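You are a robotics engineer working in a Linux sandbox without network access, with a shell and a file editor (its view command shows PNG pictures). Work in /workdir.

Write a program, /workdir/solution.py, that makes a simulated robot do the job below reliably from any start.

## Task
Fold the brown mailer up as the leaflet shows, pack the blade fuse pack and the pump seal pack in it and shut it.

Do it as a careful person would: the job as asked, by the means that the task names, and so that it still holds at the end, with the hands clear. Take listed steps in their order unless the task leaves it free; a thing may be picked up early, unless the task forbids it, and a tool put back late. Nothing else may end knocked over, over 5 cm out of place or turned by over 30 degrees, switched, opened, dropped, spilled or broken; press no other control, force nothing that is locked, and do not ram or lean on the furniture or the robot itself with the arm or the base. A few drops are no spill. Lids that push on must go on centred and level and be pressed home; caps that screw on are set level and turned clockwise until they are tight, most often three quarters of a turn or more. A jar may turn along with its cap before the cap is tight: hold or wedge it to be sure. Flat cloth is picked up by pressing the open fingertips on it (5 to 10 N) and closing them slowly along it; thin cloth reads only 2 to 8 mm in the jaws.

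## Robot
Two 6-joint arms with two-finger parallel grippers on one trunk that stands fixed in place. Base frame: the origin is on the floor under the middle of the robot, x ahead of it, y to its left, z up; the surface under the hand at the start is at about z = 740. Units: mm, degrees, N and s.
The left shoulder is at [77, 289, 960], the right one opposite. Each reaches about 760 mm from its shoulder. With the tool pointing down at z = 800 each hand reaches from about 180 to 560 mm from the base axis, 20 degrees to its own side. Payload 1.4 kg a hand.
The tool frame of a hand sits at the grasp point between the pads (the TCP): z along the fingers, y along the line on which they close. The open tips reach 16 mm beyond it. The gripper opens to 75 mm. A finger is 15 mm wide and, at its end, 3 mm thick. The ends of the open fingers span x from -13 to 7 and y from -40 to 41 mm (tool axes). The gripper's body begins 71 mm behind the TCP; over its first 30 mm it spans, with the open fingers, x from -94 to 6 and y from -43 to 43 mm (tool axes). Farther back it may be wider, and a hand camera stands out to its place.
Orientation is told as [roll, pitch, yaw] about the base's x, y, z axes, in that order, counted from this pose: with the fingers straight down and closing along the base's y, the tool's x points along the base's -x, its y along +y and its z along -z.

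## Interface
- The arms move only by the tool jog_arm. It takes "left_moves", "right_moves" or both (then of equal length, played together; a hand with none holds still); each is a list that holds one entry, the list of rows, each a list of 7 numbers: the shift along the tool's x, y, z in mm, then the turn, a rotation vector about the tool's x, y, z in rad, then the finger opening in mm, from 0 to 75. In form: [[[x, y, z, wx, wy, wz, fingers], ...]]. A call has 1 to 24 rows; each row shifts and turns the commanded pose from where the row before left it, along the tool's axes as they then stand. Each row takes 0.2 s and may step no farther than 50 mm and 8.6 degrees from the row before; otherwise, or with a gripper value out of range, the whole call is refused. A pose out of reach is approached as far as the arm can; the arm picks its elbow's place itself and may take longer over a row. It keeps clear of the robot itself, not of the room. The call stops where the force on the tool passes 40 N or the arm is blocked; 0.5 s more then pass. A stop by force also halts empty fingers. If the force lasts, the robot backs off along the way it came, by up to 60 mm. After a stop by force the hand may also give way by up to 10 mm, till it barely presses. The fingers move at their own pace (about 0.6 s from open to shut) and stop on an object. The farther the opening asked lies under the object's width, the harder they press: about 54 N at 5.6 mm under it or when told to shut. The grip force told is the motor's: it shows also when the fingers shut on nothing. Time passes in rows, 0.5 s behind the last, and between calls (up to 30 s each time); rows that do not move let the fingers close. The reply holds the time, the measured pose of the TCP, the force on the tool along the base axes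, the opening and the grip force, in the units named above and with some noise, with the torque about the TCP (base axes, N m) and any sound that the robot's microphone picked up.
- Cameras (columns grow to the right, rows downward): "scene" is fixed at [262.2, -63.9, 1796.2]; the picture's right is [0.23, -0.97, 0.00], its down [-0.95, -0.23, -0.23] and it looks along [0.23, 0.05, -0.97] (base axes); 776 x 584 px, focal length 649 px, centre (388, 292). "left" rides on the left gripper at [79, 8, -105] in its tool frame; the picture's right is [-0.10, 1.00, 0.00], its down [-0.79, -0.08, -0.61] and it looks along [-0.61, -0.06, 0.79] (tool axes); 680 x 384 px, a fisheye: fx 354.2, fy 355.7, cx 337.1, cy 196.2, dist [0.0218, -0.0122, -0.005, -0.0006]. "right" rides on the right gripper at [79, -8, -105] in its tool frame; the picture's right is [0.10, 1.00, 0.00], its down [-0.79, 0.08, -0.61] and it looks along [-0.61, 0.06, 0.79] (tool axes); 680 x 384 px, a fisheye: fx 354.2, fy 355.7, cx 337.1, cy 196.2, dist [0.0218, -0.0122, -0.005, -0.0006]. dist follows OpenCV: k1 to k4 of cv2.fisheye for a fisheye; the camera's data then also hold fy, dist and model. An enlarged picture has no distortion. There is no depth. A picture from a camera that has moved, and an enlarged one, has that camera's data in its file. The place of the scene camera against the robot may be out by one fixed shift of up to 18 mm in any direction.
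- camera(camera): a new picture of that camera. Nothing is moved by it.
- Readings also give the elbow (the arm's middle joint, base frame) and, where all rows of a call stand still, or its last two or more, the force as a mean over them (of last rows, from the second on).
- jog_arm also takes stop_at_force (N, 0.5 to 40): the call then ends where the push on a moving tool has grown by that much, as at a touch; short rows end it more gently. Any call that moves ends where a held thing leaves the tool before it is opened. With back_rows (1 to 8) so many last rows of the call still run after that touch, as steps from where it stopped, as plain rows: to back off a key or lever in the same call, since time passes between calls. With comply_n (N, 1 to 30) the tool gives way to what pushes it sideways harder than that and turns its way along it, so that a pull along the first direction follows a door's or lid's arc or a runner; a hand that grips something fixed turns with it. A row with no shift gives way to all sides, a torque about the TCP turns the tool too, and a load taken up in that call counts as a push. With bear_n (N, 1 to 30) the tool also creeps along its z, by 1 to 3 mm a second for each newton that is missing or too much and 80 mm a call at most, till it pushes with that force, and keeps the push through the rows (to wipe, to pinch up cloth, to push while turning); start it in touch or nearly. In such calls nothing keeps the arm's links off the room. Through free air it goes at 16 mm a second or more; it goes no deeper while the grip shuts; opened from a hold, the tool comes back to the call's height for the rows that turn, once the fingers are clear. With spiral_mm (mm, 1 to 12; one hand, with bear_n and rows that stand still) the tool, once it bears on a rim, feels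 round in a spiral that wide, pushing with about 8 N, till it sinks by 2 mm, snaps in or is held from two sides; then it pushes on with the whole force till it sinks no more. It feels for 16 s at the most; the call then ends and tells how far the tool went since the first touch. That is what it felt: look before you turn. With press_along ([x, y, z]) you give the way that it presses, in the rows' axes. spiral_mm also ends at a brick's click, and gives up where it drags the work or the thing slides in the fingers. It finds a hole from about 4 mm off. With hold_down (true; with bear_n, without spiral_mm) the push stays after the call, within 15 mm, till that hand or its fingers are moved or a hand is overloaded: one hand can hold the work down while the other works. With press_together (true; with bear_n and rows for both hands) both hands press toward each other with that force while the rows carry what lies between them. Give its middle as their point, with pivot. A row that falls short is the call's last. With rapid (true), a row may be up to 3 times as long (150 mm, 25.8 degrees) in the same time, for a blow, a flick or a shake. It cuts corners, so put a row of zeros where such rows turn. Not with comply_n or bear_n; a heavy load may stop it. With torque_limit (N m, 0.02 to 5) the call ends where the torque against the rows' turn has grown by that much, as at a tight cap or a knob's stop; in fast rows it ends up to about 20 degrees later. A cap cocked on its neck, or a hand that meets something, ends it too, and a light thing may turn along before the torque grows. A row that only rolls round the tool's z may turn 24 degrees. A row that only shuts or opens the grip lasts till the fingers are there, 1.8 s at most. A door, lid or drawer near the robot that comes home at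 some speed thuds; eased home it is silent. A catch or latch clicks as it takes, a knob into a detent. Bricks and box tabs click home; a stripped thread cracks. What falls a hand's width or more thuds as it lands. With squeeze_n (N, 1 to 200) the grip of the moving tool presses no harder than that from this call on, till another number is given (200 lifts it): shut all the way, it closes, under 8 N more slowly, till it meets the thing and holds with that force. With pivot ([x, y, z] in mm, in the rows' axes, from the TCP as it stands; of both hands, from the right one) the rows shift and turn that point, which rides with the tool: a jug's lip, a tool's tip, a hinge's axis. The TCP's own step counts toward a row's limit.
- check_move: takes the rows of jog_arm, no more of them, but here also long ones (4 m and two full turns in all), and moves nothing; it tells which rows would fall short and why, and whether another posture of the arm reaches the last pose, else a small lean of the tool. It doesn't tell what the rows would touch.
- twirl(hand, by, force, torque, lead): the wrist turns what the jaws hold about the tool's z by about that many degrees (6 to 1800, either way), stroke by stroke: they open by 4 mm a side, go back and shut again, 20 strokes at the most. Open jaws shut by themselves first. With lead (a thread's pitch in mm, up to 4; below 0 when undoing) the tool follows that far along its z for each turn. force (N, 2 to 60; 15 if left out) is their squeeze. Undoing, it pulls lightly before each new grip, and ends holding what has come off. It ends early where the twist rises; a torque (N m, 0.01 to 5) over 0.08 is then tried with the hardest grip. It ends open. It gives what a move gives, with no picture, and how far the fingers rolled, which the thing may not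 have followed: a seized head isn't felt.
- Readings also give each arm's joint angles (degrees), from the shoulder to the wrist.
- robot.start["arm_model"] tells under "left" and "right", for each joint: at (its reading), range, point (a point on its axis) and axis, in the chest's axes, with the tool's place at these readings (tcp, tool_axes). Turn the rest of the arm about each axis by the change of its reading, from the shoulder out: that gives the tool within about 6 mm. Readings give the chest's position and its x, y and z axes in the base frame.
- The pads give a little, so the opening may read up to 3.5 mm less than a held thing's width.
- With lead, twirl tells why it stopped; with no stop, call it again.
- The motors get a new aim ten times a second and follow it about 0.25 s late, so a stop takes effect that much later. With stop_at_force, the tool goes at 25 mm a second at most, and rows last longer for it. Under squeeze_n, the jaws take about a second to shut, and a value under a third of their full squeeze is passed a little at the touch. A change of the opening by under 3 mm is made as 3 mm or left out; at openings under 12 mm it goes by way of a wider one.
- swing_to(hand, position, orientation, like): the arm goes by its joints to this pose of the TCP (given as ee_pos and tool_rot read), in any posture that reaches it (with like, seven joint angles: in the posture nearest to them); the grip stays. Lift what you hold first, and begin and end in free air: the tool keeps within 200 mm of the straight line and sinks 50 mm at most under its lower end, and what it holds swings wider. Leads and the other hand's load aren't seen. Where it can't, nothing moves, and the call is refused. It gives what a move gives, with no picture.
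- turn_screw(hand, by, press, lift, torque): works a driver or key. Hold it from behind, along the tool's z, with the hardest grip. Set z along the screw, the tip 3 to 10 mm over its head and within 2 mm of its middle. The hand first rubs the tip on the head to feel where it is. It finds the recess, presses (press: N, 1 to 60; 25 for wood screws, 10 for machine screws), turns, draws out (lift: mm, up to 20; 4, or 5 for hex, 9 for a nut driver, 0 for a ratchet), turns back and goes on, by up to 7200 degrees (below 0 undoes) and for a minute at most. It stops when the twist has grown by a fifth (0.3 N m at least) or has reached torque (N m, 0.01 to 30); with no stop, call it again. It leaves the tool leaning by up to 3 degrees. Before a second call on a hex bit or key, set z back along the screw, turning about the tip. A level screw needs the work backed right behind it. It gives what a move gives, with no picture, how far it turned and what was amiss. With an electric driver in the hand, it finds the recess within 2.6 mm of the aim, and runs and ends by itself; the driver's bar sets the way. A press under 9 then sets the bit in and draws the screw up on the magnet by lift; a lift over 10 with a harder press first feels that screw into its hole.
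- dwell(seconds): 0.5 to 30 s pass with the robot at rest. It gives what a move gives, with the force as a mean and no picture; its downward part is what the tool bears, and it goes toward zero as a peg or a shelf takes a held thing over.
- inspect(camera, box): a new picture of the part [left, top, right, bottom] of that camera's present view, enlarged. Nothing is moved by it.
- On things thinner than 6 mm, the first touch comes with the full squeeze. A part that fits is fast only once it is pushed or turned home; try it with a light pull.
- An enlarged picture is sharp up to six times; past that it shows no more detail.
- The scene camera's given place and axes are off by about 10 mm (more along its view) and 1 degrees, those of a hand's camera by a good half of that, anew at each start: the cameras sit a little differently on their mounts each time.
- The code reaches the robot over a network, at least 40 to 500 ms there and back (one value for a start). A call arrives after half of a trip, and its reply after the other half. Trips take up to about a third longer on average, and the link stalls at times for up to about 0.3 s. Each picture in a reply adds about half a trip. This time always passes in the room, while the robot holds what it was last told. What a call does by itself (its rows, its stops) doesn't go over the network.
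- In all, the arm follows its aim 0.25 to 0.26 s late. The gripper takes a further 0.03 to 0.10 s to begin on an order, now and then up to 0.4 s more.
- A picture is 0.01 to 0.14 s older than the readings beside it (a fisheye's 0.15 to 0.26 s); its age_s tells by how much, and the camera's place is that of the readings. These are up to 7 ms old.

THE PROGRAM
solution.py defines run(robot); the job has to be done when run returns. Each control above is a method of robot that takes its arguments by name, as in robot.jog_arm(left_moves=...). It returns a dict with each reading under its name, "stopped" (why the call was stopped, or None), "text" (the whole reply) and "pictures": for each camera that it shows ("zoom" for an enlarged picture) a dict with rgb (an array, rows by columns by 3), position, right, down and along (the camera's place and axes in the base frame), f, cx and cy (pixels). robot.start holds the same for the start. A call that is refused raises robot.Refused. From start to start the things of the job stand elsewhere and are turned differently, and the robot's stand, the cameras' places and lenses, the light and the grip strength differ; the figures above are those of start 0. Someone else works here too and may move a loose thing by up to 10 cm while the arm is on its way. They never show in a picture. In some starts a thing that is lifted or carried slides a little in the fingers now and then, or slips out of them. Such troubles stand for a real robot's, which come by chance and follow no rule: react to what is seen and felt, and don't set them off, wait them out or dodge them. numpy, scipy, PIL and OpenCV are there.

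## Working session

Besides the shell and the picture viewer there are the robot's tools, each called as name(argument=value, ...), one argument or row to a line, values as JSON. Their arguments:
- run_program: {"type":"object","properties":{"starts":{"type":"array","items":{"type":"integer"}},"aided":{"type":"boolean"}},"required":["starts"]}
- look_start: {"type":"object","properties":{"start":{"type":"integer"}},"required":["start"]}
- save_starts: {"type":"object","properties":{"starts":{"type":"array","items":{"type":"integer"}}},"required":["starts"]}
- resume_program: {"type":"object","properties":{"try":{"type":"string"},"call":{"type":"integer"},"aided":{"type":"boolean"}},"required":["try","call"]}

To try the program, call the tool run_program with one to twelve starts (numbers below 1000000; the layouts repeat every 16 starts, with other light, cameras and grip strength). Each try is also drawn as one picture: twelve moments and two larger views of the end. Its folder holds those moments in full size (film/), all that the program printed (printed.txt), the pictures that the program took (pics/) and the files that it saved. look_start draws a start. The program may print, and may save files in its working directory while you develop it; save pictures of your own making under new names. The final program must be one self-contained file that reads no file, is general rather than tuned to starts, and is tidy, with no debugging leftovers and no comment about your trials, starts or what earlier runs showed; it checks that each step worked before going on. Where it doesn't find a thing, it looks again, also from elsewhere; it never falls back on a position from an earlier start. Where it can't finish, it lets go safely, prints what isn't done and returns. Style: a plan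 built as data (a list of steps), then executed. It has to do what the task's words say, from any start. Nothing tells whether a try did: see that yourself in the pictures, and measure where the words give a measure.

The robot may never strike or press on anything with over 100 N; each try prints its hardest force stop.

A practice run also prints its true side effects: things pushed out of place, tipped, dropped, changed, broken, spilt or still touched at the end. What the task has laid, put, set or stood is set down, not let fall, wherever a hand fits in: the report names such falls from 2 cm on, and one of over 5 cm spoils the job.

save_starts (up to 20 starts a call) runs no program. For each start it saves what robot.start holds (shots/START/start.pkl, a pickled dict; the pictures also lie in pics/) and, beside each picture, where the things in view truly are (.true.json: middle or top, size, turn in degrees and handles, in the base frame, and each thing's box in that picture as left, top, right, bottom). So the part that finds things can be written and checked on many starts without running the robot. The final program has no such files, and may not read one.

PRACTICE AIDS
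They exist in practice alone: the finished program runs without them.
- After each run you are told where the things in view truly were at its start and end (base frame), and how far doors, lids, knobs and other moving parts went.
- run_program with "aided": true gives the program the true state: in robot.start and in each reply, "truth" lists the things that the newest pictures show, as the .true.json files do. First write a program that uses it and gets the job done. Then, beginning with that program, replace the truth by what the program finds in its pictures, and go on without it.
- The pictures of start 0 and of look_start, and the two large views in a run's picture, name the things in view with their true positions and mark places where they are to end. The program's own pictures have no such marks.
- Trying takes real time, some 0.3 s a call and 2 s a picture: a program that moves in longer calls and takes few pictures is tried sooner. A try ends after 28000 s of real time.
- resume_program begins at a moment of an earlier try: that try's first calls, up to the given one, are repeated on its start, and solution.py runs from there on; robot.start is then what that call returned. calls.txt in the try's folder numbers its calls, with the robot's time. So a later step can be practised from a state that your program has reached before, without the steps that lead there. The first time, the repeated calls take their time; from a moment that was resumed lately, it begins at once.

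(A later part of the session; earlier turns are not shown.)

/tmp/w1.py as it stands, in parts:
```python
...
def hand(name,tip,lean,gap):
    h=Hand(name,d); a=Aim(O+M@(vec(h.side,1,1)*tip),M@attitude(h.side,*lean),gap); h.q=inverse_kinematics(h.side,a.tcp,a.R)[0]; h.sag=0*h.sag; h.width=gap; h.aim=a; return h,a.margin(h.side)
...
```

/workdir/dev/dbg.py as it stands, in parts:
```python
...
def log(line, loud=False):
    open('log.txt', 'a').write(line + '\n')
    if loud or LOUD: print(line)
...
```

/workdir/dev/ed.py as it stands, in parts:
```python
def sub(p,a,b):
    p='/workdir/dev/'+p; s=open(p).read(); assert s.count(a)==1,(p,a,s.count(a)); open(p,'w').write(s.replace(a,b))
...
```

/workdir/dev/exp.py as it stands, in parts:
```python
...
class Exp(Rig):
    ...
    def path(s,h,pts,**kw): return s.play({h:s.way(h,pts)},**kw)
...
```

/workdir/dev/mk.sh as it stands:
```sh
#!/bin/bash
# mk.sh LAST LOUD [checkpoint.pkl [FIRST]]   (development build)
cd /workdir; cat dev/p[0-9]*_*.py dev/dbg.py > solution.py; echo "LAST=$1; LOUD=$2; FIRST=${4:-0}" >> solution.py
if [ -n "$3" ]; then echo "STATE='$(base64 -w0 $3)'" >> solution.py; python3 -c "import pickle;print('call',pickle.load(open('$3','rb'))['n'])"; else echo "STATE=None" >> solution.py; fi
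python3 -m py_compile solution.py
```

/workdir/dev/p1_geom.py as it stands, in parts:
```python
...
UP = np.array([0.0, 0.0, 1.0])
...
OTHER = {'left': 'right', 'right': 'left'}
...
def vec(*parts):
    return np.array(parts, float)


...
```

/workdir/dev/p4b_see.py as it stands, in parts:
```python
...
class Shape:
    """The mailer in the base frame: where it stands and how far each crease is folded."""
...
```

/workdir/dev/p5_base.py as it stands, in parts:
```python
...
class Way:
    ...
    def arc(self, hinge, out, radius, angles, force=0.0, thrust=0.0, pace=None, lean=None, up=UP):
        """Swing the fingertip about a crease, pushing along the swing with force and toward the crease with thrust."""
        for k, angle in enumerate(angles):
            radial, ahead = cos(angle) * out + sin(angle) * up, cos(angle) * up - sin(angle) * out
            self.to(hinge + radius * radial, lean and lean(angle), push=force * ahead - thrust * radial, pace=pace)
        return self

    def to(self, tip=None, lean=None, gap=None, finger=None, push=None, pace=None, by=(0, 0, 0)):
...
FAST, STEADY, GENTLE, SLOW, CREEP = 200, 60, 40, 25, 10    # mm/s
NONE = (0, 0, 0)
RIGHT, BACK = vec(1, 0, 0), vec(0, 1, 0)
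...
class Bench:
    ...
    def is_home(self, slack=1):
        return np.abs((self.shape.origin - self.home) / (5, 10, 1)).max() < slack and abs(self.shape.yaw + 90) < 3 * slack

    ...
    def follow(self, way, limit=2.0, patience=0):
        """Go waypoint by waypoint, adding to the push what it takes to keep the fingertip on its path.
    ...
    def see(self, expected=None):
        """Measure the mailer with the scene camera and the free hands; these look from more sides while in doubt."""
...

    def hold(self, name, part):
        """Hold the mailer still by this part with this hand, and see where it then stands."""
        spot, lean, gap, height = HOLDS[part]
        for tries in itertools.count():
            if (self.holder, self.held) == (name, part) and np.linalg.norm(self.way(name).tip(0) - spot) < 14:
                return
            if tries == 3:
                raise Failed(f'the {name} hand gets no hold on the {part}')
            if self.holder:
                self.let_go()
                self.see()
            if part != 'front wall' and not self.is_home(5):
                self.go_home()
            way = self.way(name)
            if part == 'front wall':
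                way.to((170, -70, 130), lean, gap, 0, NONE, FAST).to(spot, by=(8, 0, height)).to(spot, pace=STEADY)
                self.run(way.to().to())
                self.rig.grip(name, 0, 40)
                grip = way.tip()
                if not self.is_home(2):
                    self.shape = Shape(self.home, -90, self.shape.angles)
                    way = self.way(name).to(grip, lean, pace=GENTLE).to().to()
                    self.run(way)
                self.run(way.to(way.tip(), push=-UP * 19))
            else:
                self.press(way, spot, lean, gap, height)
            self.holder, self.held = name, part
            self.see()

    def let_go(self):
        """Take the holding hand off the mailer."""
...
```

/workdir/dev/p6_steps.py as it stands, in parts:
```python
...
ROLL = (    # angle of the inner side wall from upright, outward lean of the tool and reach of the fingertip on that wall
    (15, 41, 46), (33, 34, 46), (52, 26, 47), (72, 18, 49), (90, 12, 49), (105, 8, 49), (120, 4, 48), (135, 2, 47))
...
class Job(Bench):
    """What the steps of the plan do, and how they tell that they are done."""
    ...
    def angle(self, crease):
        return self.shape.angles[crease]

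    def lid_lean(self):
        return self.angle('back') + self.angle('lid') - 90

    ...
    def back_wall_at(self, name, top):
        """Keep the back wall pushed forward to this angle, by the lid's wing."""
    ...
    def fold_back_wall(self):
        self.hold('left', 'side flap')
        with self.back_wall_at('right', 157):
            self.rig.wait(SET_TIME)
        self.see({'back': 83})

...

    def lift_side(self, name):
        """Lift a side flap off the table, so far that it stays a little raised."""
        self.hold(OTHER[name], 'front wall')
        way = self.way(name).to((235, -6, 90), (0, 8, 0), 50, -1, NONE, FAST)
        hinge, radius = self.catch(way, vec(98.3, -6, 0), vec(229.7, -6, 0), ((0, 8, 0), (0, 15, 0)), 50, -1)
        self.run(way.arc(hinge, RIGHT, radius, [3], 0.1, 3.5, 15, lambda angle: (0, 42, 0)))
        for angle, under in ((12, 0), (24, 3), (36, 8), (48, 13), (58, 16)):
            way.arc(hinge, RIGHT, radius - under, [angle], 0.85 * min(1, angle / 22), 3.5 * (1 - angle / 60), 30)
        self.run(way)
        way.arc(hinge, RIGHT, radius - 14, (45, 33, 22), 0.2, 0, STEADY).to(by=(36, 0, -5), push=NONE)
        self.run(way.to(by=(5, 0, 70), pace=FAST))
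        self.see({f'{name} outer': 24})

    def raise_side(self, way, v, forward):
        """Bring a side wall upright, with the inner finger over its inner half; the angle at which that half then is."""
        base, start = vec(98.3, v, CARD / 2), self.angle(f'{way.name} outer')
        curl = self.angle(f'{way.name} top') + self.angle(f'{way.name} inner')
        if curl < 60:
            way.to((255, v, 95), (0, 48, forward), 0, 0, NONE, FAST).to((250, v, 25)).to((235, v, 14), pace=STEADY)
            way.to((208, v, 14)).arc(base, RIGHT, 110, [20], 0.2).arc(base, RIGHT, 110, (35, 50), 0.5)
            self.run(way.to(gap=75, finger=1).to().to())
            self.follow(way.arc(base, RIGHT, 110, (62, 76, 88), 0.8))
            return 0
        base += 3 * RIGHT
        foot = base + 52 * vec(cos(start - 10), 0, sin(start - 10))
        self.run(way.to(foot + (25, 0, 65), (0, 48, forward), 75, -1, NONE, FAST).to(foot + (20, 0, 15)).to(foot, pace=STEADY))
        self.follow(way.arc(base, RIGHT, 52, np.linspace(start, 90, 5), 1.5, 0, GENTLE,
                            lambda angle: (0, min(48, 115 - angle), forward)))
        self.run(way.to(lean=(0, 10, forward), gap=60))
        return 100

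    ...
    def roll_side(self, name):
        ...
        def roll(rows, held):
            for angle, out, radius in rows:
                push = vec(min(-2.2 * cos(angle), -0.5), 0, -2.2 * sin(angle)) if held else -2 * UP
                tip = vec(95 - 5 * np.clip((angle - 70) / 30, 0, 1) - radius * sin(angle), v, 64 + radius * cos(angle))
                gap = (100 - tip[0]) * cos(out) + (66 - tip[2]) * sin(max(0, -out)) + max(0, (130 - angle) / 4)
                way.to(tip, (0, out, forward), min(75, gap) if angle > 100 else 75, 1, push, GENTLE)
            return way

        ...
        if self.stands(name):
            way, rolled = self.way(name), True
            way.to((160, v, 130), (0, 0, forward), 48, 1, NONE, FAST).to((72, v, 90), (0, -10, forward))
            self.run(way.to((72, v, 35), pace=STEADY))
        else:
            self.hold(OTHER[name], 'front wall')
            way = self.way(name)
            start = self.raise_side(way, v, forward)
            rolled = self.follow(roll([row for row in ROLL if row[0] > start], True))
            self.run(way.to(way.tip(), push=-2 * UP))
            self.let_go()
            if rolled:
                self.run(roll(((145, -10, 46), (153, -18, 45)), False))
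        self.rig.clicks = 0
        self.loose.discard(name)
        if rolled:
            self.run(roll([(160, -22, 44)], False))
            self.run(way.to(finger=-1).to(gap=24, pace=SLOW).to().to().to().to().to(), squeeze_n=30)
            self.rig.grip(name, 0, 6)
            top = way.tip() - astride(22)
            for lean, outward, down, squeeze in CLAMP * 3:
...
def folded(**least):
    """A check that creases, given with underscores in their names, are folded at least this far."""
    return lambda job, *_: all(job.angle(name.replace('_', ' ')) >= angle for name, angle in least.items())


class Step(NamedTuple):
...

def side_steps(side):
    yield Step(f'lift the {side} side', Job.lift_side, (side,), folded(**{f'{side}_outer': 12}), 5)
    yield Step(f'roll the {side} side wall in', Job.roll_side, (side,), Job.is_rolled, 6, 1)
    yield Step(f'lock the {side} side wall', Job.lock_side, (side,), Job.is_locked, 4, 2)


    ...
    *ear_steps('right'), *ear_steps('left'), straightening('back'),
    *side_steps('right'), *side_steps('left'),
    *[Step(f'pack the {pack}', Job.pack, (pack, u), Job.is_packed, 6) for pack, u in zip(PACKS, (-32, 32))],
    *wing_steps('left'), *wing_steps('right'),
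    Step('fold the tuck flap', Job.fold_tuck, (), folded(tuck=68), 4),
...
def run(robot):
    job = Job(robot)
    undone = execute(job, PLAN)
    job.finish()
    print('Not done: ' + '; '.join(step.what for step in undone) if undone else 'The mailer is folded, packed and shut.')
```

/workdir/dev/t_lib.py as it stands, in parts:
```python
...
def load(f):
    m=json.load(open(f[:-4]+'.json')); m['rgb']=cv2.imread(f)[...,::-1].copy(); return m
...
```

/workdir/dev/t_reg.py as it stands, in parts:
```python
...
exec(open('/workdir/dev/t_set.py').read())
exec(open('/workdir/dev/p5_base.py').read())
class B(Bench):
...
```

View /workdir/runs/083_start23/film.png

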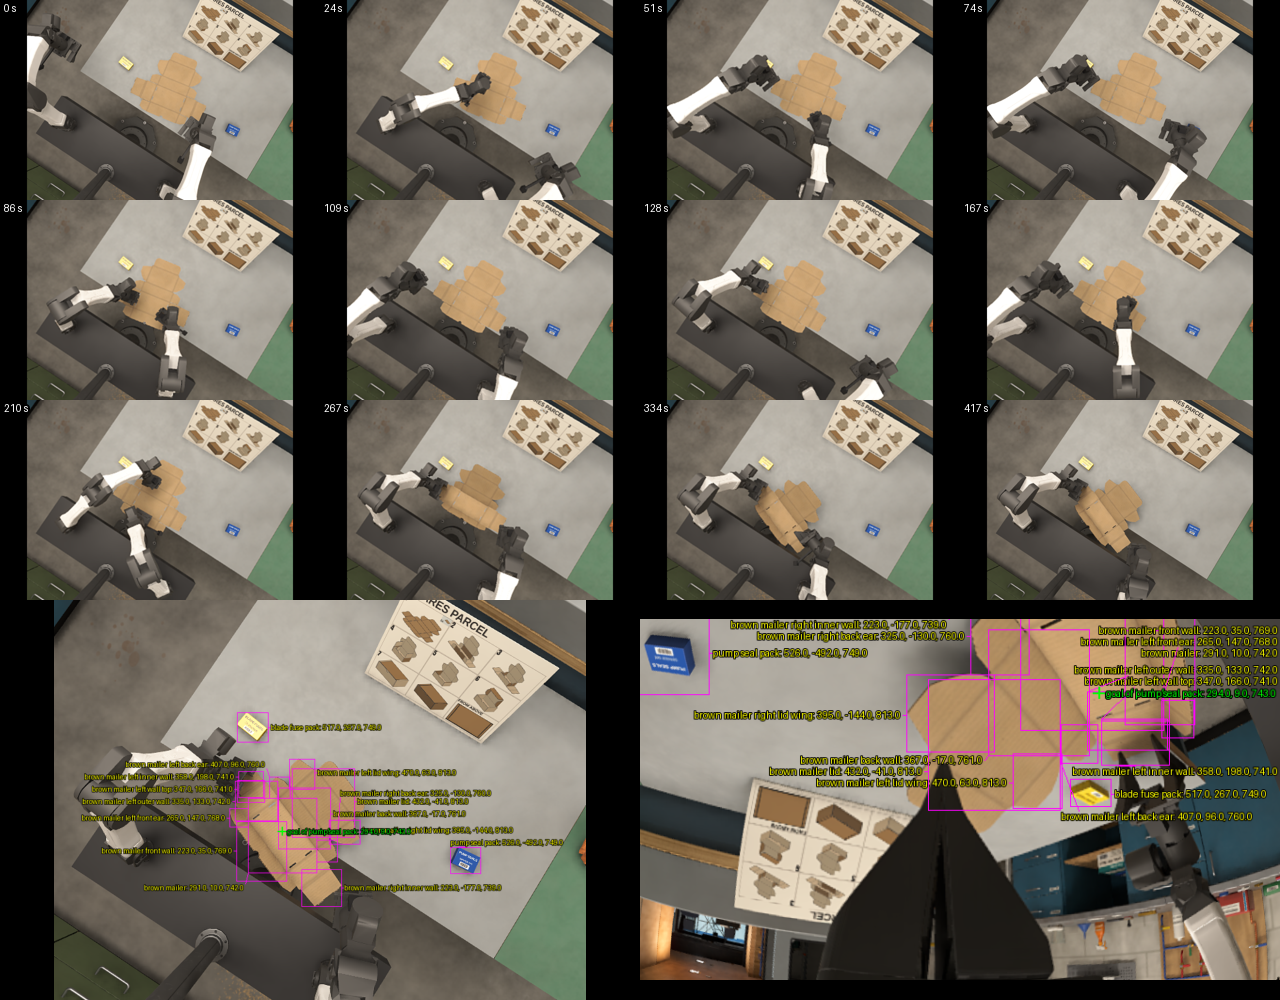

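```bash
cd /workdir; cat runs/083_start23/printed.txt | tail; python3 - <<'E'
import glob,re,numpy as np
for f in sorted(glob.glob('runs/0[6-9]*/log.txt')):
    last=None; step=''
    for l in open(f):
        if not l.startswith(' '): step=l.strip()
        m=re.match(r'      \.(\d+) (\w+).*\| (-?\d+) (-?\d+) (-?\d+)',l)
        if m:
            p=np.array(list(map(float,m.groups()[2:])))
            if last is not None and m.group(2)!='drag' and np.linalg.norm((p-last)[:2])>25: print(f[5:-8],step[:40],m.group(1),m.group(2),last,p)
            last=p
E
```

```text
  >>#177 right hand out of reach, approached as far as the arm can: row 6 (row 6: the arm would meet the robot's body; short by 18.0 mm and 5.0 degrees)
  >>#189 right hand out of reach, approached as far as the arm can: row 3 (row 3: the arm would meet the robot's body; short by 7.0 mm and 1.0 degrees)
  >>#196 right hand out of reach, approached as far as the arm can: row 5 (row 5: the arm would meet the robot's body; short by 11.0 mm and 4.0 degrees)
  >>#209 right hand out of reach, approached as far as the arm can: row 3 (row 3: the arm would meet the robot's body; short by 5.0 mm and 1.0 degrees)
Stopped: could not fold the back wall up.
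FAILED 7 fold the back wall up call 215 | ['B=35(38)']
steps 0 3 3 4 6 7 7 7  t=416
062_start12 6 lift the front and back walls call 149 174 lift_walls [368.  -3. -86.] [433.   2. -86.]
062_start12 6 lift the front and back walls call 149 177 lift_walls [433.   2. -86.] [408.   0. -86.]
062_start12 6 lift the front and back walls call 149 181 lift_walls [400.   1. -87.] [369.  -1. -86.]
062_start12 18 roll the right side wall in call 348  370 see [356. -24. -86.] [ 254. -179.   -9.]
062_start12 18 roll the right side wall in call 348  375 see [ 254. -179.   -9.] [ 250. -209.   -9.]
062_start12 18 roll the right side wall in call 348  380 see [ 250. -209.   -9.] [ 289. -241.  -12.]
068_start12 18 roll the right side wall in call 348  377 see [354.  -1. -85.] [ 273. -163.  -10.]
068_start12 18 roll the right side wall in call 348  382 see [ 273. -163.  -10.] [ 266. -196.   -9.]
068_start12 18 roll the right side wall in call 348  387 see [ 266. -196.   -9.] [ 294. -234.   -9.]
069_start12 18 roll the right side wall in call 348  378 see [367. -10. -86.] [ 315. -148.  -24.]
069_start12 18 roll the right side wall in call 348  383 see [ 315. -148.  -24.] [ 316. -176.  -30.]
069_start12 18 roll the right side wall in call 348  388 see [ 316. -176.  -30.] [ 341. -215.  -25.]
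072_start3 6 lift the front and back walls call 118 143 lift_walls [370.   1. -92.] [434.  -1. -92.]
072_start3 6 lift the front and back walls call 118 146 lift_walls [434.  -1. -92.] [409.   0. -92.]
072_start3 6 lift the front and back walls call 118 150 lift_walls [402.   2. -93.] [369.   3. -93.]
076_start1 6 lift the front and back walls call 120 145 lift_walls [372.  -5. -90.] [435.  -6. -90.]
076_start1 6 lift the front and back walls call 120 152 lift_walls [405.  -4. -91.] [376.  -7. -90.]
076_start1 20 lift the left side call 364 t=811 367 hold [382.  24. -96.] [372.  -7. -91.]
076_start1 25 crease the left wing call 484 t=1025 487 hold [381. -37. -86.] [368.  -5. -90.]
076_start11 6 lift the front and back walls call 126 151 lift_walls [382. -10. -92.] [446. -11. -92.]
076_start11 6 lift the front and back walls call 126 158 lift_walls [414.  -9. -93.] [383.  -8. -92.]
076_start11 20 lift the left side call 369 t=816 372 hold [395.  11. -99.] [376. -11. -92.]
076_start13 6 lift the front and back walls call 127 152 lift_walls [374.   3. -89.] [438.   4. -89.]
076_start13 6 lift the front and back walls call 127 159 lift_walls [407.   4. -89.] [375.   4. -89.]
076_start13 6 lift the front and back walls call 127 162 lift_walls [389.   8. -89.] [362.   1. -89.]
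076_start13 20 lift the left side call 370 t=819 373 hold [379.  30. -94.] [373.   4. -89.]
076_start13 25 crease the left wing call 496 t=1036 499 hold [382. -21. -84.] [369.   3. -89.]
076_start3 6 lift the front and back walls call 118 143 lift_walls [368.   0. -91.] [430.  -1. -91.]
076_start3 6 lift the front and back walls call 118 150 lift_walls [400.   1. -91.] [369.   1. -91.]
076_start3 6 lift the front and back walls call 118 153 lift_walls [381.   1. -92.] [356.  -1. -90.]
076_start6 6 lift the front and back walls call 128 153 lift_walls [364.   7. -88.] [428.   8. -88.]
076_start6 6 lift the front and back walls call 128 160 lift_walls [398.   9. -89.] [366.   7. -89.]
076_start6 6 lift the front and back walls call 128 163 lift_walls [379.   9. -90.] [352.   4. -88.]
076_start7 6 lift the front and back walls call 108 133 lift_walls [386.   4. -86.] [450.   8. -86.]
076_start7 6 lift the front and back walls call 108 136 lift_walls [450.   8. -86.] [425.   6. -86.]
076_start7 6 lift the front and back walls call 108 140 lift_walls [419.   7. -86.] [386.   5. -86.]
076_start7 6 lift the front and back walls call 108 143 lift_walls [402.   4. -87.] [370.   0. -86.]
076_start8 6 lift the front and back walls call 136 161 lift_walls [376.  -6. -89.] [439.  -5. -89.]
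076_start8 6 lift the front and back walls call 136 168 lift_walls [409.  -4. -89.] [376.  -5. -90.]
076_start8 20 lift the left side call 393 t=769 396 hold [389.  15. -93.] [370.  -2. -90.]
076_start8 25 crease the left wing call 513 t=948 516 hold [379. -34. -86.] [368.  -1. -90.]
076_start9 6 lift the front and back walls call 178 203 lift_walls [371. -12. -92.] [433. -15. -92.]
076_start9 6 lift the front and back walls call 178 210 lift_walls [402. -11. -94.] [371.  -9. -93.]
077_start0 6 lift the front and back walls call 175 199 lift_walls [370.  12. -90.] [436.  13. -90.]
077_start0 6 lift the front and back walls call 175 202 lift_walls [436.  13. -90.] [410.  12. -90.]
077_start0 6 lift the front and back walls call 175 206 lift_walls [403.  13. -90.] [373.  13. -90.]
077_start0 19 roll the right side wall in call 519  537 roll_side [363.  18. -88.] [353.  50. -84.]
077_start0 19 roll the right side wall in call 542  545 hold [353.  50. -84.] [368.  17. -87.]
077_start0 19 roll the right side wall in call 542  561 roll_side [370.  22. -89.] [363.  66. -88.]
077_start10 6 lift the front and back walls call 143 167 lift_walls [375.   0. -89.] [440.   0. -89.]
077_start10 6 lift the front and back walls call 143 174 lift_walls [408.   1. -90.] [377.   2. -89.]
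077_start10 6 lift the front and back walls call 143 177 lift_walls [390.   2. -90.] [364.  -2. -89.]
077_start12 6 lift the front and back walls call 131 155 lift_walls [367.  -2. -86.] [432.   2. -86.]
077_start12 6 lift the front and back walls call 131 158 lift_walls [432.   2. -86.] [406.   1. -86.]
077_start12 6 lift the front and back walls call 131 162 lift_walls [399.   2. -87.] [369.   1. -87.]
077_start14 6 lift the front and back walls call 135 159 lift_walls [377.   4. -89.] [442.   4. -89.]
077_start14 6 lift the front and back walls call 135 162 lift_walls [442.   4. -89.] [416.   4. -89.]
077_start14 6 lift the front and back walls call 135 166 lift_walls [409.   5. -90.] [378.   5. -89.]
077_start14 6 lift the front and back walls call 135 169 lift_walls [392.   5. -90.] [364.   2. -89.]
077_start14 21 lift the left side call 378 t=822 381 hold [388.  33. -93.] [379.   6. -90.]
077_start14 26 crease the left wing call 496 t=1021 499 hold [397. -32. -89.] [377.   3. -90.]
077_start15 6 lift the front and back walls call 145 169 lift_walls [375.  -5. -93.] [440.  -8. -93.]
077_start15 6 lift the front and back walls call 145 172 lift_walls [440.  -8. -93.] [414.  -7. -93.]
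077_start15 6 lift the front and back walls call 145 176 lift_walls [407.  -5. -93.] [375.  -4. -93.]
077_start15 21 lift the left side call 389 t=792 392 hold [393.  16. -99.] [374.  -6. -91.]
077_start15 26 crease the left wing call 508 t=975 511 hold [391. -40. -89.] [372.  -3. -91.]
077_start2 6 lift the front and back walls call 127 151 lift_walls [365.  -7. -90.] [429.  -7. -90.]
077_start2 6 lift the front and back walls call 127 158 lift_walls [396.  -5. -91.] [366.  -2. -91.]
077_start2 26 crease the left wing call 488 t=893 491 hold [381. -35. -90.] [362.  -6. -92.]
077_start3 6 lift the front and back walls call 141 164 lift_walls [374.   0. -89.] [438.   1. -89.]
077_start3 6 lift the front and back walls call 141 167 lift_walls [437.   1. -89.] [412.   0. -89.]
077_start3 6 lift the front and back walls call 141 171 lift_walls [406.   2. -91.] [372.   1. -91.]
077_start3 26 crease the left wing call 502 t=1031 505 hold [391. -39. -89.] [368.   0. -90.]
077_start4 6 lift the front and back walls call 135 159 lift_walls [373.  -5. -87.] [438.  -2. -87.]
077_start4 6 lift the front and back walls call 135 162 lift_walls [438.  -2. -87.] [412.  -3. -87.]
077_start4 6 lift the front and back walls call 135 166 lift_walls [405.  -2. -88.] [372.  -4. -87.]
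077_start4 6 lift the front and back walls call 135 169 lift_walls [386.  -4. -88.] [359.  -8. -87.]
077_start5 6 lift the front and back walls call 141 165 lift_walls [362.   4. -88.] [426.   6. -88.]
077_start5 6 lift the front and back walls call 141 168 lift_walls [426.   6. -88.] [401.   5. -88.]
077_start5 6 lift the front and back walls call 141 172 lift_walls [394.   6. -89.] [361.   6. -89.]
077_start6 6 lift the front and back walls call 134 158 lift_walls [366.   6. -88.] [432.   7. -88.]
077_start6 6 lift the front and back walls call 134 165 lift_walls [399.   8. -89.] [368.   8. -89.]
077_start6 26 crease the left wing call 494 t=920 497 hold [391. -26. -91.] [366.  -1. -90.]
077_start7 6 lift the front and back walls call 112 136 lift_walls [391.   4. -86.] [455.   8. -86.]
077_start7 6 lift the front and back walls call 112 139 lift_walls [455.   8. -86.] [429.   6. -86.]
077_start7 6 lift the front and back walls call 112 143 lift_walls [423.   7. -86.] [389.   5. -86.]
077_start7 6 lift the front and back walls call 112 146 lift_walls [403.   5. -87.] [374.   0. -86.]
077_start7 19 roll the right side wall in call 385  388 hold [390.  36. -95.] [386.   6. -89.]
077_start7 19 roll the right side wall in call 458  461 hold [382.  33. -93.] [384.   6. -88.]
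077_start9 6 lift the front and back walls call 166 190 lift_walls [367. -10. -93.] [430. -14. -93.]
077_start9 6 lift the front and back walls call 166 197 lift_walls [398. -11. -94.] [364. -10. -93.]
077_start9 21 lift the left side call 410 t=800 413 hold [373.  14. -99.] [368. -13. -92.]
077_start9 26 crease the left wing call 530 t=976 533 hold [382. -41. -91.] [363. -14. -91.]
079_start4 19 roll the right side wall in call 367  405 roll_side [366.  13. -92.] [355. -16. -85.]
079_start4 19 roll the right side wall in call 367  406 see [355. -16. -85.] [ 316. -168.  -64.]
079_start4 19 roll the right side wall in call 367  411 see [ 316. -168.  -64.] [ 415. -208.  -41.]
079_start4 19 roll the right side wall in call 367  416 see [ 415. -208.  -41.] [ 288. -159.  -27.]
081_start4 19 roll the right side wall in call 327  359 roll_side [374.  17. -90.] [365.  -8. -87.]
081_start4 21 lift the left side call 378 t=827 381 hold [384.  31. -92.] [372.  -3. -91.]
083_start16 6 lift the front and back walls call 155 179 lift_walls [370.  11. -89.] [435.  12. -89.]
083_start16 6 lift the front and back walls call 155 186 lift_walls [404.  13. -90.] [372.  13. -90.]
083_start16 6 lift the front and back walls call 155 189 lift_walls [386.  14. -90.] [360.  10. -89.]
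083_start16 21 lift the left side call 407 t=768 410 hold [382.  52. -91.] [375.  15. -88.]
083_start16 22 roll the left side wall in call 434 t 444 let_go [384.  -6. -90.] [391. -58. -87.]
083_start16 22 roll the left side wall in call 450 t 453 hold [391. -68. -87.] [370.  18. -88.]
083_start17 6 lift the front and back walls call 130 154 lift_walls [370.  -4. -90.] [436.  -3. -90.]
083_start17 6 lift the front and back walls call 130 157 lift_walls [436.  -3. -90.] [410.  -3. -90.]
083_start17 6 lift the front and back walls call 130 161 lift_walls [403.  -3. -90.] [371.  -2. -90.]
083_start17 21 lift the left side call 383 t=716 386 hold [377.  30. -93.] [372.  -6. -91.]
083_start18 6 lift the front and back walls call 127 151 lift_walls [364.  -5. -90.] [429.  -6. -90.]
083_start18 6 lift the front and back walls call 127 158 lift_walls [397.  -4. -91.] [365.  -3. -91.]
083_start20 6 lift the front and back walls call 135 159 lift_walls [372.  -4. -87.] [437.  -1. -87.]
083_start20 6 lift the front and back walls call 135 162 lift_walls [437.  -1. -87.] [412.  -2. -87.]
083_start20 6 lift the front and back walls call 135 166 lift_walls [405.  -2. -88.] [371.  -3. -87.]
083_start21 6 lift the front and back walls call 141 165 lift_walls [365.   4. -90.] [431.   4. -90.]
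083_start21 6 lift the front and back walls call 141 168 lift_walls [431.   4. -90.] [405.   4. -90.]
083_start21 6 lift the front and back walls call 141 172 lift_walls [399.   5. -90.] [369.   4. -91.]
083_start21 6 lift the front and back walls call 141 175 lift_walls [380.   7. -91.] [353.   2. -90.]
083_start21 22 roll the left side wall in call 419 t 431 let_go [370.  10. -93.] [375. -60. -88.]
083_start21 22 roll the left side wall in call 436 t 439 hold [375. -63. -87.] [359.   5. -89.]
083_start21 22 roll the left side wall in call 436 t 455 roll_side [371. -20. -94.] [353. -99. -96.]
083_start21 22 roll the left side wall in call 459 t 462 hold [353. -99. -96.] [361.   6. -90.]
083_start21 22 roll the left side wall in call 459 t 478 roll_side [375. -12. -94.] [348. -89. -99.]
083_start21 22 roll the left side wall in call 483 t 486 hold [348. -89. -99.] [357.   6. -90.]
083_start21 22 roll the left side wall in call 483 t 502 roll_side [370. -17. -94.] [361. -82. -92.]
083_start21 22 roll the left side wall in call 506 t 509 hold [361. -82. -92.] [360.   4. -90.]
083_start21 22 roll the left side wall in call 506 t 525 roll_side [374. -15. -94.] [363. -84. -93.]
083_start21 22 roll the left side wall in call 530 t 533 hold [363. -84. -93.] [361.   4. -90.]
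083_start21 22 roll the left side wall in call 530 t 549 roll_side [373. -14. -94.] [364. -85. -93.]
083_start23 6 lift the front and back walls call 114 137 lift_walls [381.   5. -86.] [445.   9. -86.]
083_start23 6 lift the front and back walls call 114 140 lift_walls [444.   9. -86.] [419.   7. -86.]
083_start23 6 lift the front and back walls call 114 144 lift_walls [413.   8. -87.] [378.   6. -86.]
083_start23 6 lift the front and back walls call 114 147 lift_walls [390.   6. -88.] [365.   2. -86.]
083_start23 7 fold the back wall up call 152 t=262 157 back_wall_at [374.   2. -87.] [ 291.   10. -110.]
083_start24 6 lift the front and back walls call 137 160 lift_walls [382.  -7. -85.] [443.  -2. -85.]
083_start24 6 lift the front and back walls call 137 163 lift_walls [442.  -2. -85.] [417.  -4. -85.]
083_start24 6 lift the front and back walls call 137 167 lift_walls [409.   0. -88.] [376.  -4. -88.]
083_start24 21 lift the left side call 393 t=807 396 hold [384.  34. -92.] [371.  -2. -90.]
083_start24 22 roll the left side wall in call 420 t 432 let_go [376. -17. -92.] [387. -90. -85.]
083_start24 22 roll the left side wall in call 438 t 441 hold [387. -92. -85.] [373.   0. -90.]
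083_start24 22 roll the left side wall in call 438 t 457 roll_side [384. -23. -93.] [ 348.    5. -112.]
083_start24 22 roll the left side wall in call 438 t 458 see [ 348.    5. -112.] [ 303.  173. -140.]
083_start24 22 roll the left side wall in call 438 t 463 see [ 303.  173. -140.] [ 390.  230. -165.]
083_start24 22 roll the left side wall in call 438 t 468 see [ 390.  230. -165.] [ 284.  237. -161.]
083_start25 6 lift the front and back walls call 178 202 lift_walls [366. -12. -90.] [429. -13. -90.]
083_start25 6 lift the front and back walls call 178 209 lift_walls [399. -11. -91.] [365. -11. -91.]
083_start27 6 lift the front and back walls call 132 156 lift_walls [376.  -6. -91.] [443.  -8. -91.]
083_start27 6 lift the front and back walls call 132 159 lift_walls [443.  -8. -91.] [417.  -7. -91.]
083_start27 6 lift the front and back walls call 132 163 lift_walls [410.  -6. -92.] [379.  -5. -92.]
083_start27 22 roll the left side wall in call 414 t 424 let_go [388. -10. -95.] [390. -67. -92.]
083_start27 22 roll the left side wall in call 430 t 433 hold [390. -68. -92.] [374. -12. -92.]
083_start27 22 roll the left side wall in call 452 t 455 hold [374. -68. -91.] [375. -10. -92.]
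083_start27 22 roll the left side wall in call 473 t 476 hold [377. -59. -91.] [376. -10. -91.]
083_start27 22 roll the left side wall in call 494 t 497 hold [382. -47. -90.] [378. -12. -92.]
083_start27 22 roll the left side wall in call 515 t 518 hold [379. -62. -92.] [381. -12. -92.]
083_start28 6 lift the front and back walls call 131 155 lift_walls [365.  -2. -86.] [430.   2. -86.]
083_start28 6 lift the front and back walls call 131 158 lift_walls [430.   2. -86.] [405.   0. -86.]
083_start28 6 lift the front and back walls call 131 162 lift_walls [398.   1. -87.] [364.  -1. -87.]
083_start29 6 lift the front and back walls call 133 156 lift_walls [380.   1. -85.] [443.   6. -85.]
083_start29 6 lift the front and back walls call 133 163 lift_walls [410.   7. -88.] [376.   4. -87.]
083_start29 6 lift the front and back walls call 133 166 lift_walls [387.   5. -88.] [362.   0. -87.]
083_start29 21 lift the left side call 388 t=755 391 hold [375.  32. -90.] [373.   3. -89.]
083_start29 22 roll the left side wall in call 415 t 425 let_go [375. -22. -90.] [379. -75. -87.]
083_start29 22 roll the left side wall in call 431 t 434 hold [378. -77. -87.] [373.   2. -89.]
083_start29 22 roll the left side wall in call 431 t 447 let_go [379. -15. -90.] [383. -61. -88.]
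083_start29 22 roll the left side wall in call 453 t 456 hold [382. -78. -86.] [374.   3. -89.]
083_start29 22 roll the left side wall in call 474 t 477 hold [379. -46. -89.] [373.   4. -89.]
083_start29 22 roll the left side wall in call 496 t 499 hold [378. -46. -88.] [375.   3. -89.]
083_start29 22 roll the left side wall in call 517 t 520 hold [379. -45. -88.] [374.   3. -90.]
083_start30 6 lift the front and back walls call 130 154 lift_walls [378.   2. -89.] [443.   3. -89.]
083_start30 6 lift the front and back walls call 130 161 lift_walls [411.   4. -90.] [379.   3. -89.]
083_start30 6 lift the front and back walls call 130 164 lift_walls [396.   3. -90.] [369.   0. -89.]
083_start30 22 roll the left side wall in call 410 t 420 let_go [382.   1. -93.] [384. -51. -91.]
083_start30 22 roll the left side wall in call 426 t 429 hold [383. -53. -90.] [377.   4. -90.]
083_start30 22 roll the left side wall in call 447 t 450 hold [382. -50. -90.] [376.   3. -90.]
083_start30 22 roll the left side wall in call 447 t 463 let_go [381. -16. -92.] [385. -64. -89.]
083_start30 22 roll the left side wall in call 468 t 471 hold [384. -67. -88.] [375.   5. -90.]
083_start30 22 roll the left side wall in call 493 t 496 hold [381. -49. -91.] [376.   4. -90.]
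083_start30 22 roll the left side wall in call 515 t 518 hold [382. -51. -90.] [374.   6. -90.]
```

```bash
cd /workdir; python3 - <<'E'
import glob,pickle,re
for f in sorted(glob.glob('runs/077_*')+glob.glob('runs/083_*')):
    out=f[5:]+' '
    for k in (8,9,10,18,21,22):
        try:
            d=pickle.load(open(f'{f}/ck_{k:02d}.pkl','rb')); a=d['ang']; m=d['job']['shape'][2]
            out+=f" | {k}: B{a.get('back',0):.0f} l{a.get('lid',0):.0f} ({m['back']:.0f},{m['lid']:.0f})"
        except FileNotFoundError: out+=f' | {k}: -'
    print(out)
E
sed -n '/^7 fold the back/,/^8 /p' runs/083_start21/log.txt | cut -c1-150;  sed -n '/^7 fold the back/,/^8 /p' runs/077_start5/log.txt | cut -c1-150
```

```text
077_start0  | 8: B82 l5 (82,4) | 9: B72 l4 (71,5) | 10: B82 l5 (81,4) | 18: B82 l4 (81,5) | 21: - | 22: -
077_start10  | 8: B83 l8 (84,5) | 9: B74 l7 (73,8) | 10: B82 l8 (82,6) | 18: B83 l7 (82,8) | 21: B88 l7 (86,8) | 22: B88 l6 (86,8)
077_start12  | 8: B82 l7 (83,5) | 9: B73 l7 (72,7) | 10: B82 l7 (82,6) | 18: B83 l6 (81,8) | 21: - | 22: -
077_start14  | 8: B82 l7 (83,5) | 9: B74 l7 (73,7) | 10: B82 l7 (82,6) | 18: B83 l7 (81,8) | 21: B88 l6 (87,7) | 22: B88 l6 (87,7)
077_start15  | 8: B82 l6 (83,5) | 9: B72 l6 (71,7) | 10: B82 l6 (82,6) | 18: B83 l6 (82,7) | 21: B88 l6 (87,6) | 22: B88 l6 (87,6)
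077_start2  | 8: B83 l8 (84,5) | 9: B74 l8 (73,7) | 10: B82 l8 (83,6) | 18: B83 l8 (83,8) | 21: B88 l7 (87,7) | 22: B88 l6 (88,7)
077_start3  | 8: B82 l7 (83,4) | 9: B74 l7 (73,7) | 10: B82 l7 (83,5) | 18: B83 l7 (81,8) | 21: B88 l6 (87,8) | 22: B88 l6 (86,9)
077_start4  | 8: B82 l5 (82,3) | 9: B70 l5 (69,5) | 10: B82 l5 (82,4) | 18: B82 l5 (80,6) | 21: - | 22: -
077_start5  | 8: B82 l8 (83,4) | 9: B73 l7 (72,7) | 10: B82 l7 (83,5) | 18: B83 l7 (80,8) | 21: B88 l7 (85,7) | 22: B88 l6 (86,6)
077_start6  | 8: B82 l7 (83,6) | 9: B73 l7 (72,8) | 10: B82 l7 (83,7) | 18: B83 l7 (83,8) | 21: B88 l7 (87,8) | 22: B88 l6 (88,7)
077_start7  | 8: B82 l4 (83,3) | 9: B74 l4 (74,4) | 10: B82 l4 (82,3) | 18: B82 l4 (82,5) | 21: - | 22: -
077_start9  | 8: B83 l8 (84,5) | 9: B72 l8 (71,6) | 10: B83 l8 (83,5) | 18: B83 l8 (81,9) | 21: B88 l6 (86,8) | 22: B88 l6 (86,8)
083_start16  | 8: B84 l12 (89,3) | 9: B75 l12 (74,11) | 10: B80 l12 (81,8) | 18: B84 l12 (84,13) | 21: B88 l9 (87,11) | 22: B88 l9 (86,13)
083_start17  | 8: B84 l13 (88,7) | 9: B72 l13 (72,12) | 10: B79 l13 (80,10) | 18: B85 l13 (83,14) | 21: B88 l10 (88,11) | 22: B88 l10 (87,11)
083_start18  | 8: B84 l13 (89,5) | 9: B76 l13 (75,12) | 10: B80 l13 (82,9) | 18: B85 l13 (84,14) | 21: B88 l9 (87,11) | 22: B88 l9 (87,11)
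083_start20  | 8: B84 l12 (87,8) | 9: B77 l11 (78,10) | 10: B84 l11 (84,11) | 18: B84 l11 (84,12) | 21: B88 l9 (88,9) | 22: B88 l9 (87,10)
083_start21  | 8: B84 l13 (92,1) | 9: B75 l13 (76,10) | 10: B80 l13 (84,5) | 18: B85 l13 (85,13) | 21: B88 l10 (88,11) | 22: B88 l10 (89,10)
083_start23  | 8: - | 9: - | 10: - | 18: - | 21: - | 22: -
083_start24  | 8: B84 l13 (87,8) | 9: B70 l12 (69,13) | 10: B78 l12 (79,10) | 18: B84 l12 (84,13) | 21: B88 l9 (87,11) | 22: B88 l10 (88,10)
083_start25  | 8: B84 l13 (93,2) | 9: B74 l13 (75,10) | 10: B80 l13 (83,5) | 18: B85 l13 (84,14) | 21: B88 l10 (87,12) | 22: B88 l10 (88,11)
083_start27  | 8: B84 l14 (90,5) | 9: B70 l13 (73,7) | 10: B79 l13 (83,6) | 18: B85 l13 (84,13) | 21: B88 l11 (88,12) | 22: B88 l11 (88,11)
083_start28  | 8: B84 l13 (89,3) | 9: B74 l12 (74,11) | 10: B79 l12 (81,8) | 18: B84 l12 (84,13) | 21: B88 l9 (86,13) | 22: B88 l9 (86,13)
083_start29  | 8: B84 l13 (87,7) | 9: B75 l12 (74,12) | 10: B79 l12 (79,10) | 18: B84 l12 (83,14) | 21: B88 l9 (86,11) | 22: B88 l9 (86,12)
083_start30  | 8: B84 l13 (88,6) | 9: B74 l12 (76,10) | 10: B79 l12 (81,8) | 18: B84 l12 (84,13) | 21: B88 l9 (88,10) | 22: B88 l10 (88,10)
7 fold the back wall up call 180 t=349
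      .181 press l[178  0  7] e[-2 0 7] p[-0 0 0] g64 |  | 364 2 -91
      .182 press l[179 -3  6] e[1 -3 2] p[-0  0 -22] g64 |  | 364 2 -91
   #184 370,-3,-92 d6,-5,-1 q406/420 v2
      .185 back_wall_at r[105 165 68] e[-1 1 0] p[0 0 0] g0 |  | 364 2 -91
      .186 back_wall_at r[107 154 81] e[1 2 -3] p[0 -0.1 0.1] g0 | B=51 | 364 2 -91 tilt1
      .187 back_wall_at r[107 138 97] e[1 -0 -5] p[-0.1 -0.5 0.5] g0 | oL=2 B=58 wR=2 | 364 2 -91 tilt2
      .188 back_wall_at r[106 121 114] e[-0 0 -2] p[-0.2 -0.7 0.9] g0 | B=65 | 364 2 -91 tilt4
      .189 back_wall_at r[106 101 128] e[-0 0 -1] p[-0.1 -1  1 ] g0 | wR=4 | 364 2 -91 tilt5
      .190 back_wall_at r[105 76 133] e[-1 -0 -2] p[-0.1 -1.3 0.9] g0 | lid=2 | 364 2 -91 tilt5
      .191 back_wall_at r[105 52 136] e[-1 -0 -0] p[-0 -1.4 0.7] g0 | oL=-0 | 364 2 -91
      .192 back_wall_at r[106 28 131] e[0 0 -1] p[0.1 -1.5 0.4] g0 | lid=4 | 364 2 -91
      .193 back_wall_at r[106  5 126] e[0 -0 -1] p[0 -1.4 0.2] g0 |  | 364 2 -91
      .194 back_wall_at r[106 -17 113] e[-0 -2 -1] p[0 -1.2 -0 ] g0 |  | 364 2 -91
      .195 back_wall_at r[106 -35 97] e[0 -1 -1] p[0 -0.9 -0.2] g0 |  | 364 2 -91
      .196 back_wall_at r[106 -47 80] e[-0 2 1] p[0 -0.6 -0.4] g0 | eBL=-2 eBR=-2 wR=8 lid=13 | 364 2 -91
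      .197 back_wall_at r[106 -56 59] e[-0 5 2] p[0 -0.6 -0.6] g0 | eBL=-6 eBR=-6 | 364 2 -91
      .199 back_wall_at r[202 46 151] e[1 2 -1] p[0 0 0] g0 | eBL=-1 eBR=-1 wR=2 | 364 2 -91
      .200 see r[231 -25 237] e[0 0 4] p[0 0 0] g0 | B=84 | 364 2 -91
   #202 370,-4,-92 d6,-6,-1 q257/298 v2 B=92(84) lid=1(13)
8 fold the front wall up call 202 t=407
7 fold the back wall up call 180 t=336
      .181 press l[177 -2  6] e[-3 -2 6] p[-0 0 0] g64 |  | 357 1 -90
      .182 press l[179 -6  5] e[2 -4 1] p[-0  0 -22] g64 |  | 357 1 -90
   #184 364,-4,-90 d7,-5,-0 q409/429 v2
      .185 push_back_wall r[106 161 59] e[-0 -3 -7] p[0 0 0] g0 |  | 357 1 -90
      .186 push_back_wall r[109 -53 71] e[3 0 -1] p[0 -0.7 -1.2] g0 | eBR=-3 wR=11 eBL=-3 | 357 1 -90
      .188 push_back_wall r[202 60 146] e[1 2 2] p[0 0 0] g0 | eBR=-1 wR=2 eBL=-1 | 357 1 -90
      .189 see r[232 -32 237] e[2 1 4] p[0 0 0] g0 | B=82 lid=8 | 357 1 -90
   #191 364,-4,-90 d7,-5,-0 q295/305 v2 B=83 lid=4(8)
8 fold the front wall up call 191 t=384
```

```bash
cd /workdir; cat dev/ed.py; python3 - <<'E'
import sys; sys.path.insert(0,'dev')
from ed import sub, between
S='dev/p6_steps.py'; B='dev/p5_base.py'
sub(S,"self.back_wall_at('right', 157)","self.back_wall_at('right', 150)")
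sub(S,'''    def lift_side(self, name):
''','''    def is_lid_back(self, _):
        return self.lid_lean() < 2.5

    def push_lid_back(self, name):
        """Nudge the lid back, so that its wing is out of a side wall's way."""
        self.hold(OTHER[name], 'front wall')
        way, hinge, start = self.way(name), vec(62, 55.2, 64.4), 90 - self.lid_lean()
        way.to((170, -20, 185), (90, 35, 32), 0, 0, NONE, FAST).arc(hinge, -BACK, 88, [start - 22])
        self.run(way.arc(hinge, -BACK, 88, [start - 4], pace=STEADY))
        self.follow(way.arc(hinge, -BACK, 88, (90, 93), 0.8, 0, GENTLE), 1.0)
        self.run(way.arc(hinge, -BACK, 88, [68], 0, 0, STEADY).to((170, -20, 185), pace=FAST))
        self.see({'lid': 90 - self.angle('back')})

    def lift_side(self, name):
''')
sub(S,'''        """Bring a side wall upright, with the inner finger over its inner half; the angle at which that half then is."""''',
'''        """Bring a side wall upright, with the inner finger over its inner half.
        Gives the angle at which that half then is; None if the wall has caught on something."""''')
sub(S,'''            self.follow(way.arc(base, RIGHT, 110, (62, 76, 88), 0.8))
            return 0
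''','''            if self.follow(way.arc(base, RIGHT, 110, (62, 76, 88), 0.8)):
                return 0
            self.run(way.arc(base, RIGHT, 110, (55, 35), 0.2).to(by=45 * RIGHT, push=NONE))
            return None
''')
sub(S,'''            rolled = self.follow(roll([row for row in ROLL if row[0] > start], True))
            self.run(way.to(way.tip(), push=-2 * UP))
            self.let_go()
            if rolled:
''','''            rolled = start is not None and self.follow(roll([row for row in ROLL if row[0] > start], True))
            self.run(way.to(way.tip(), push=-2 * UP))
            if rolled:
                self.let_go()
''')
sub(S,'''def side_steps(side):
    yield Step(f'lift the {side} side', Job.lift_side, (side,), folded(**{f'{side}_outer': 12}), 5)
    yield Step(f'roll the {side} side wall in', Job.roll_side, (side,), Job.is_rolled, 6, 1)
    yield Step(f'lock the {side} side wall', Job.lock_side, (side,), Job.is_locked, 4, 2)
''','''def side_steps(side, *first):
    yield from first
    yield Step(f'lift the {side} side', Job.lift_side, (side,), folded(**{f'{side}_outer': 12}), 5)
    yield Step(f'roll the {side} side wall in', Job.roll_side, (side,), Job.is_rolled, 6, 1 + len(first))
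    yield Step(f'lock the {side} side wall', Job.lock_side, (side,), Job.is_locked, 4, 2)
''')
sub(S,'''    *side_steps('right'), *side_steps('left'),
''','''    *side_steps('right'),
    *side_steps('left', Step('lean the lid back', Job.push_lid_back, ('left',), Job.is_lid_back, 4, needed=False)),
''')
sub(B,'''            if (self.holder, self.held) == (name, part) and np.linalg.norm(self.way(name).tip(0) - spot) < 14:
                return
''','''            if self.holder and not self.is_home(5):
                self.steer(self.holder, -10 * UP)
            elif (self.holder, self.held) == (name, part) and np.linalg.norm(self.way(name).tip(0) - spot) < 14:
                return
''')
sub(B,'''                grip = way.tip()
                if not self.is_home(2):
                    self.shape = Shape(self.home, -90, self.shape.angles)
                    way = self.way(name).to(grip, lean, pace=GENTLE).to().to()
                    self.run(way)
                self.run(way.to(way.tip(), push=-UP * 19))
''','''                if not self.is_home(2):
                    self.steer(name, NONE)
                way = self.way(name)
                self.run(way.to(way.tip(), push=-UP * 19))
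''')
sub(B,'''    def hold(self, name, part):
''','''    def steer(self, name, push):
        """Bring the mailer back to its place with the hand that has hold of it."""
        way = self.way(name)
        tip, R = way.tip(), way.M.T @ way.hand.aim.R
        self.shape = Shape(self.home, -90, self.shape.angles)
        way = self.way(name).to(push=push).to(tip, pace=GENTLE)
        way.aims[-1].R = way.M @ R
        self.run(way.to().to())

    def hold(self, name, part):
''')
E
dev/mk.sh 40 0; python3 dev/fake.py 40 | grep -v 'body vs' | tail -30
```

```text
def sub(p,a,b):
    p='/workdir/dev/'+p; s=open(p).read(); assert s.count(a)==1,(p,a,s.count(a)); open(p,'w').write(s.replace(a,b))
def between(p,a,b,new):
    p='/workdir/dev/'+p; s=open(p).read(); assert s.count(a)==1,(p,a,s.count(a)); i=s.index(a); j=s.index(b,i); open(p,'w').write(s[:i]+new+s[j:])Traceback (most recent call last):
  File "<stdin>", line 4, in <module>
  File "/workdir/dev/ed.py", line 2, in sub
    p='/workdir/dev/'+p; s=open(p).read(); assert s.count(a)==1,(p,a,s.count(a)); open(p,'w').write(s.replace(a,b))
                           ~~~~^^^
FileNotFoundError: [Errno 2] No such file or directory: '/workdir/dev/dev/p6_steps.py'
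Traceback (most recent call last):
  File "/workdir/dev/fake.py", line 34, in <module>
    n=int(sys.argv[1]) if sys.argv[1:] else 12; F=Fake(n); T={t['name']:t for t in json.load(open(f'/workdir/shots/{n}/pics/000_scene.true.json'))['things']}
                                                  ~~~~^^^
  File "/workdir/dev/fake.py", line 9, in __init__
    s.start=pickle.load(open(f'/workdir/shots/{n}/start.pkl','rb')); s.start['truth']=json.load(open([f'/workdir/shots/{n}/pics/'+f for f in os.listdir(f'/workdir/shots/{n}/pics') if 'scene' in f and 'true' in f][0]))['things']
                        ~~~~^^^^^^^^^^^^^^^^^^^^^^^^^^^^^^^^^^^^^^
FileNotFoundError: [Errno 2] No such file or directory: '/workdir/shots/40/start.pkl'
```

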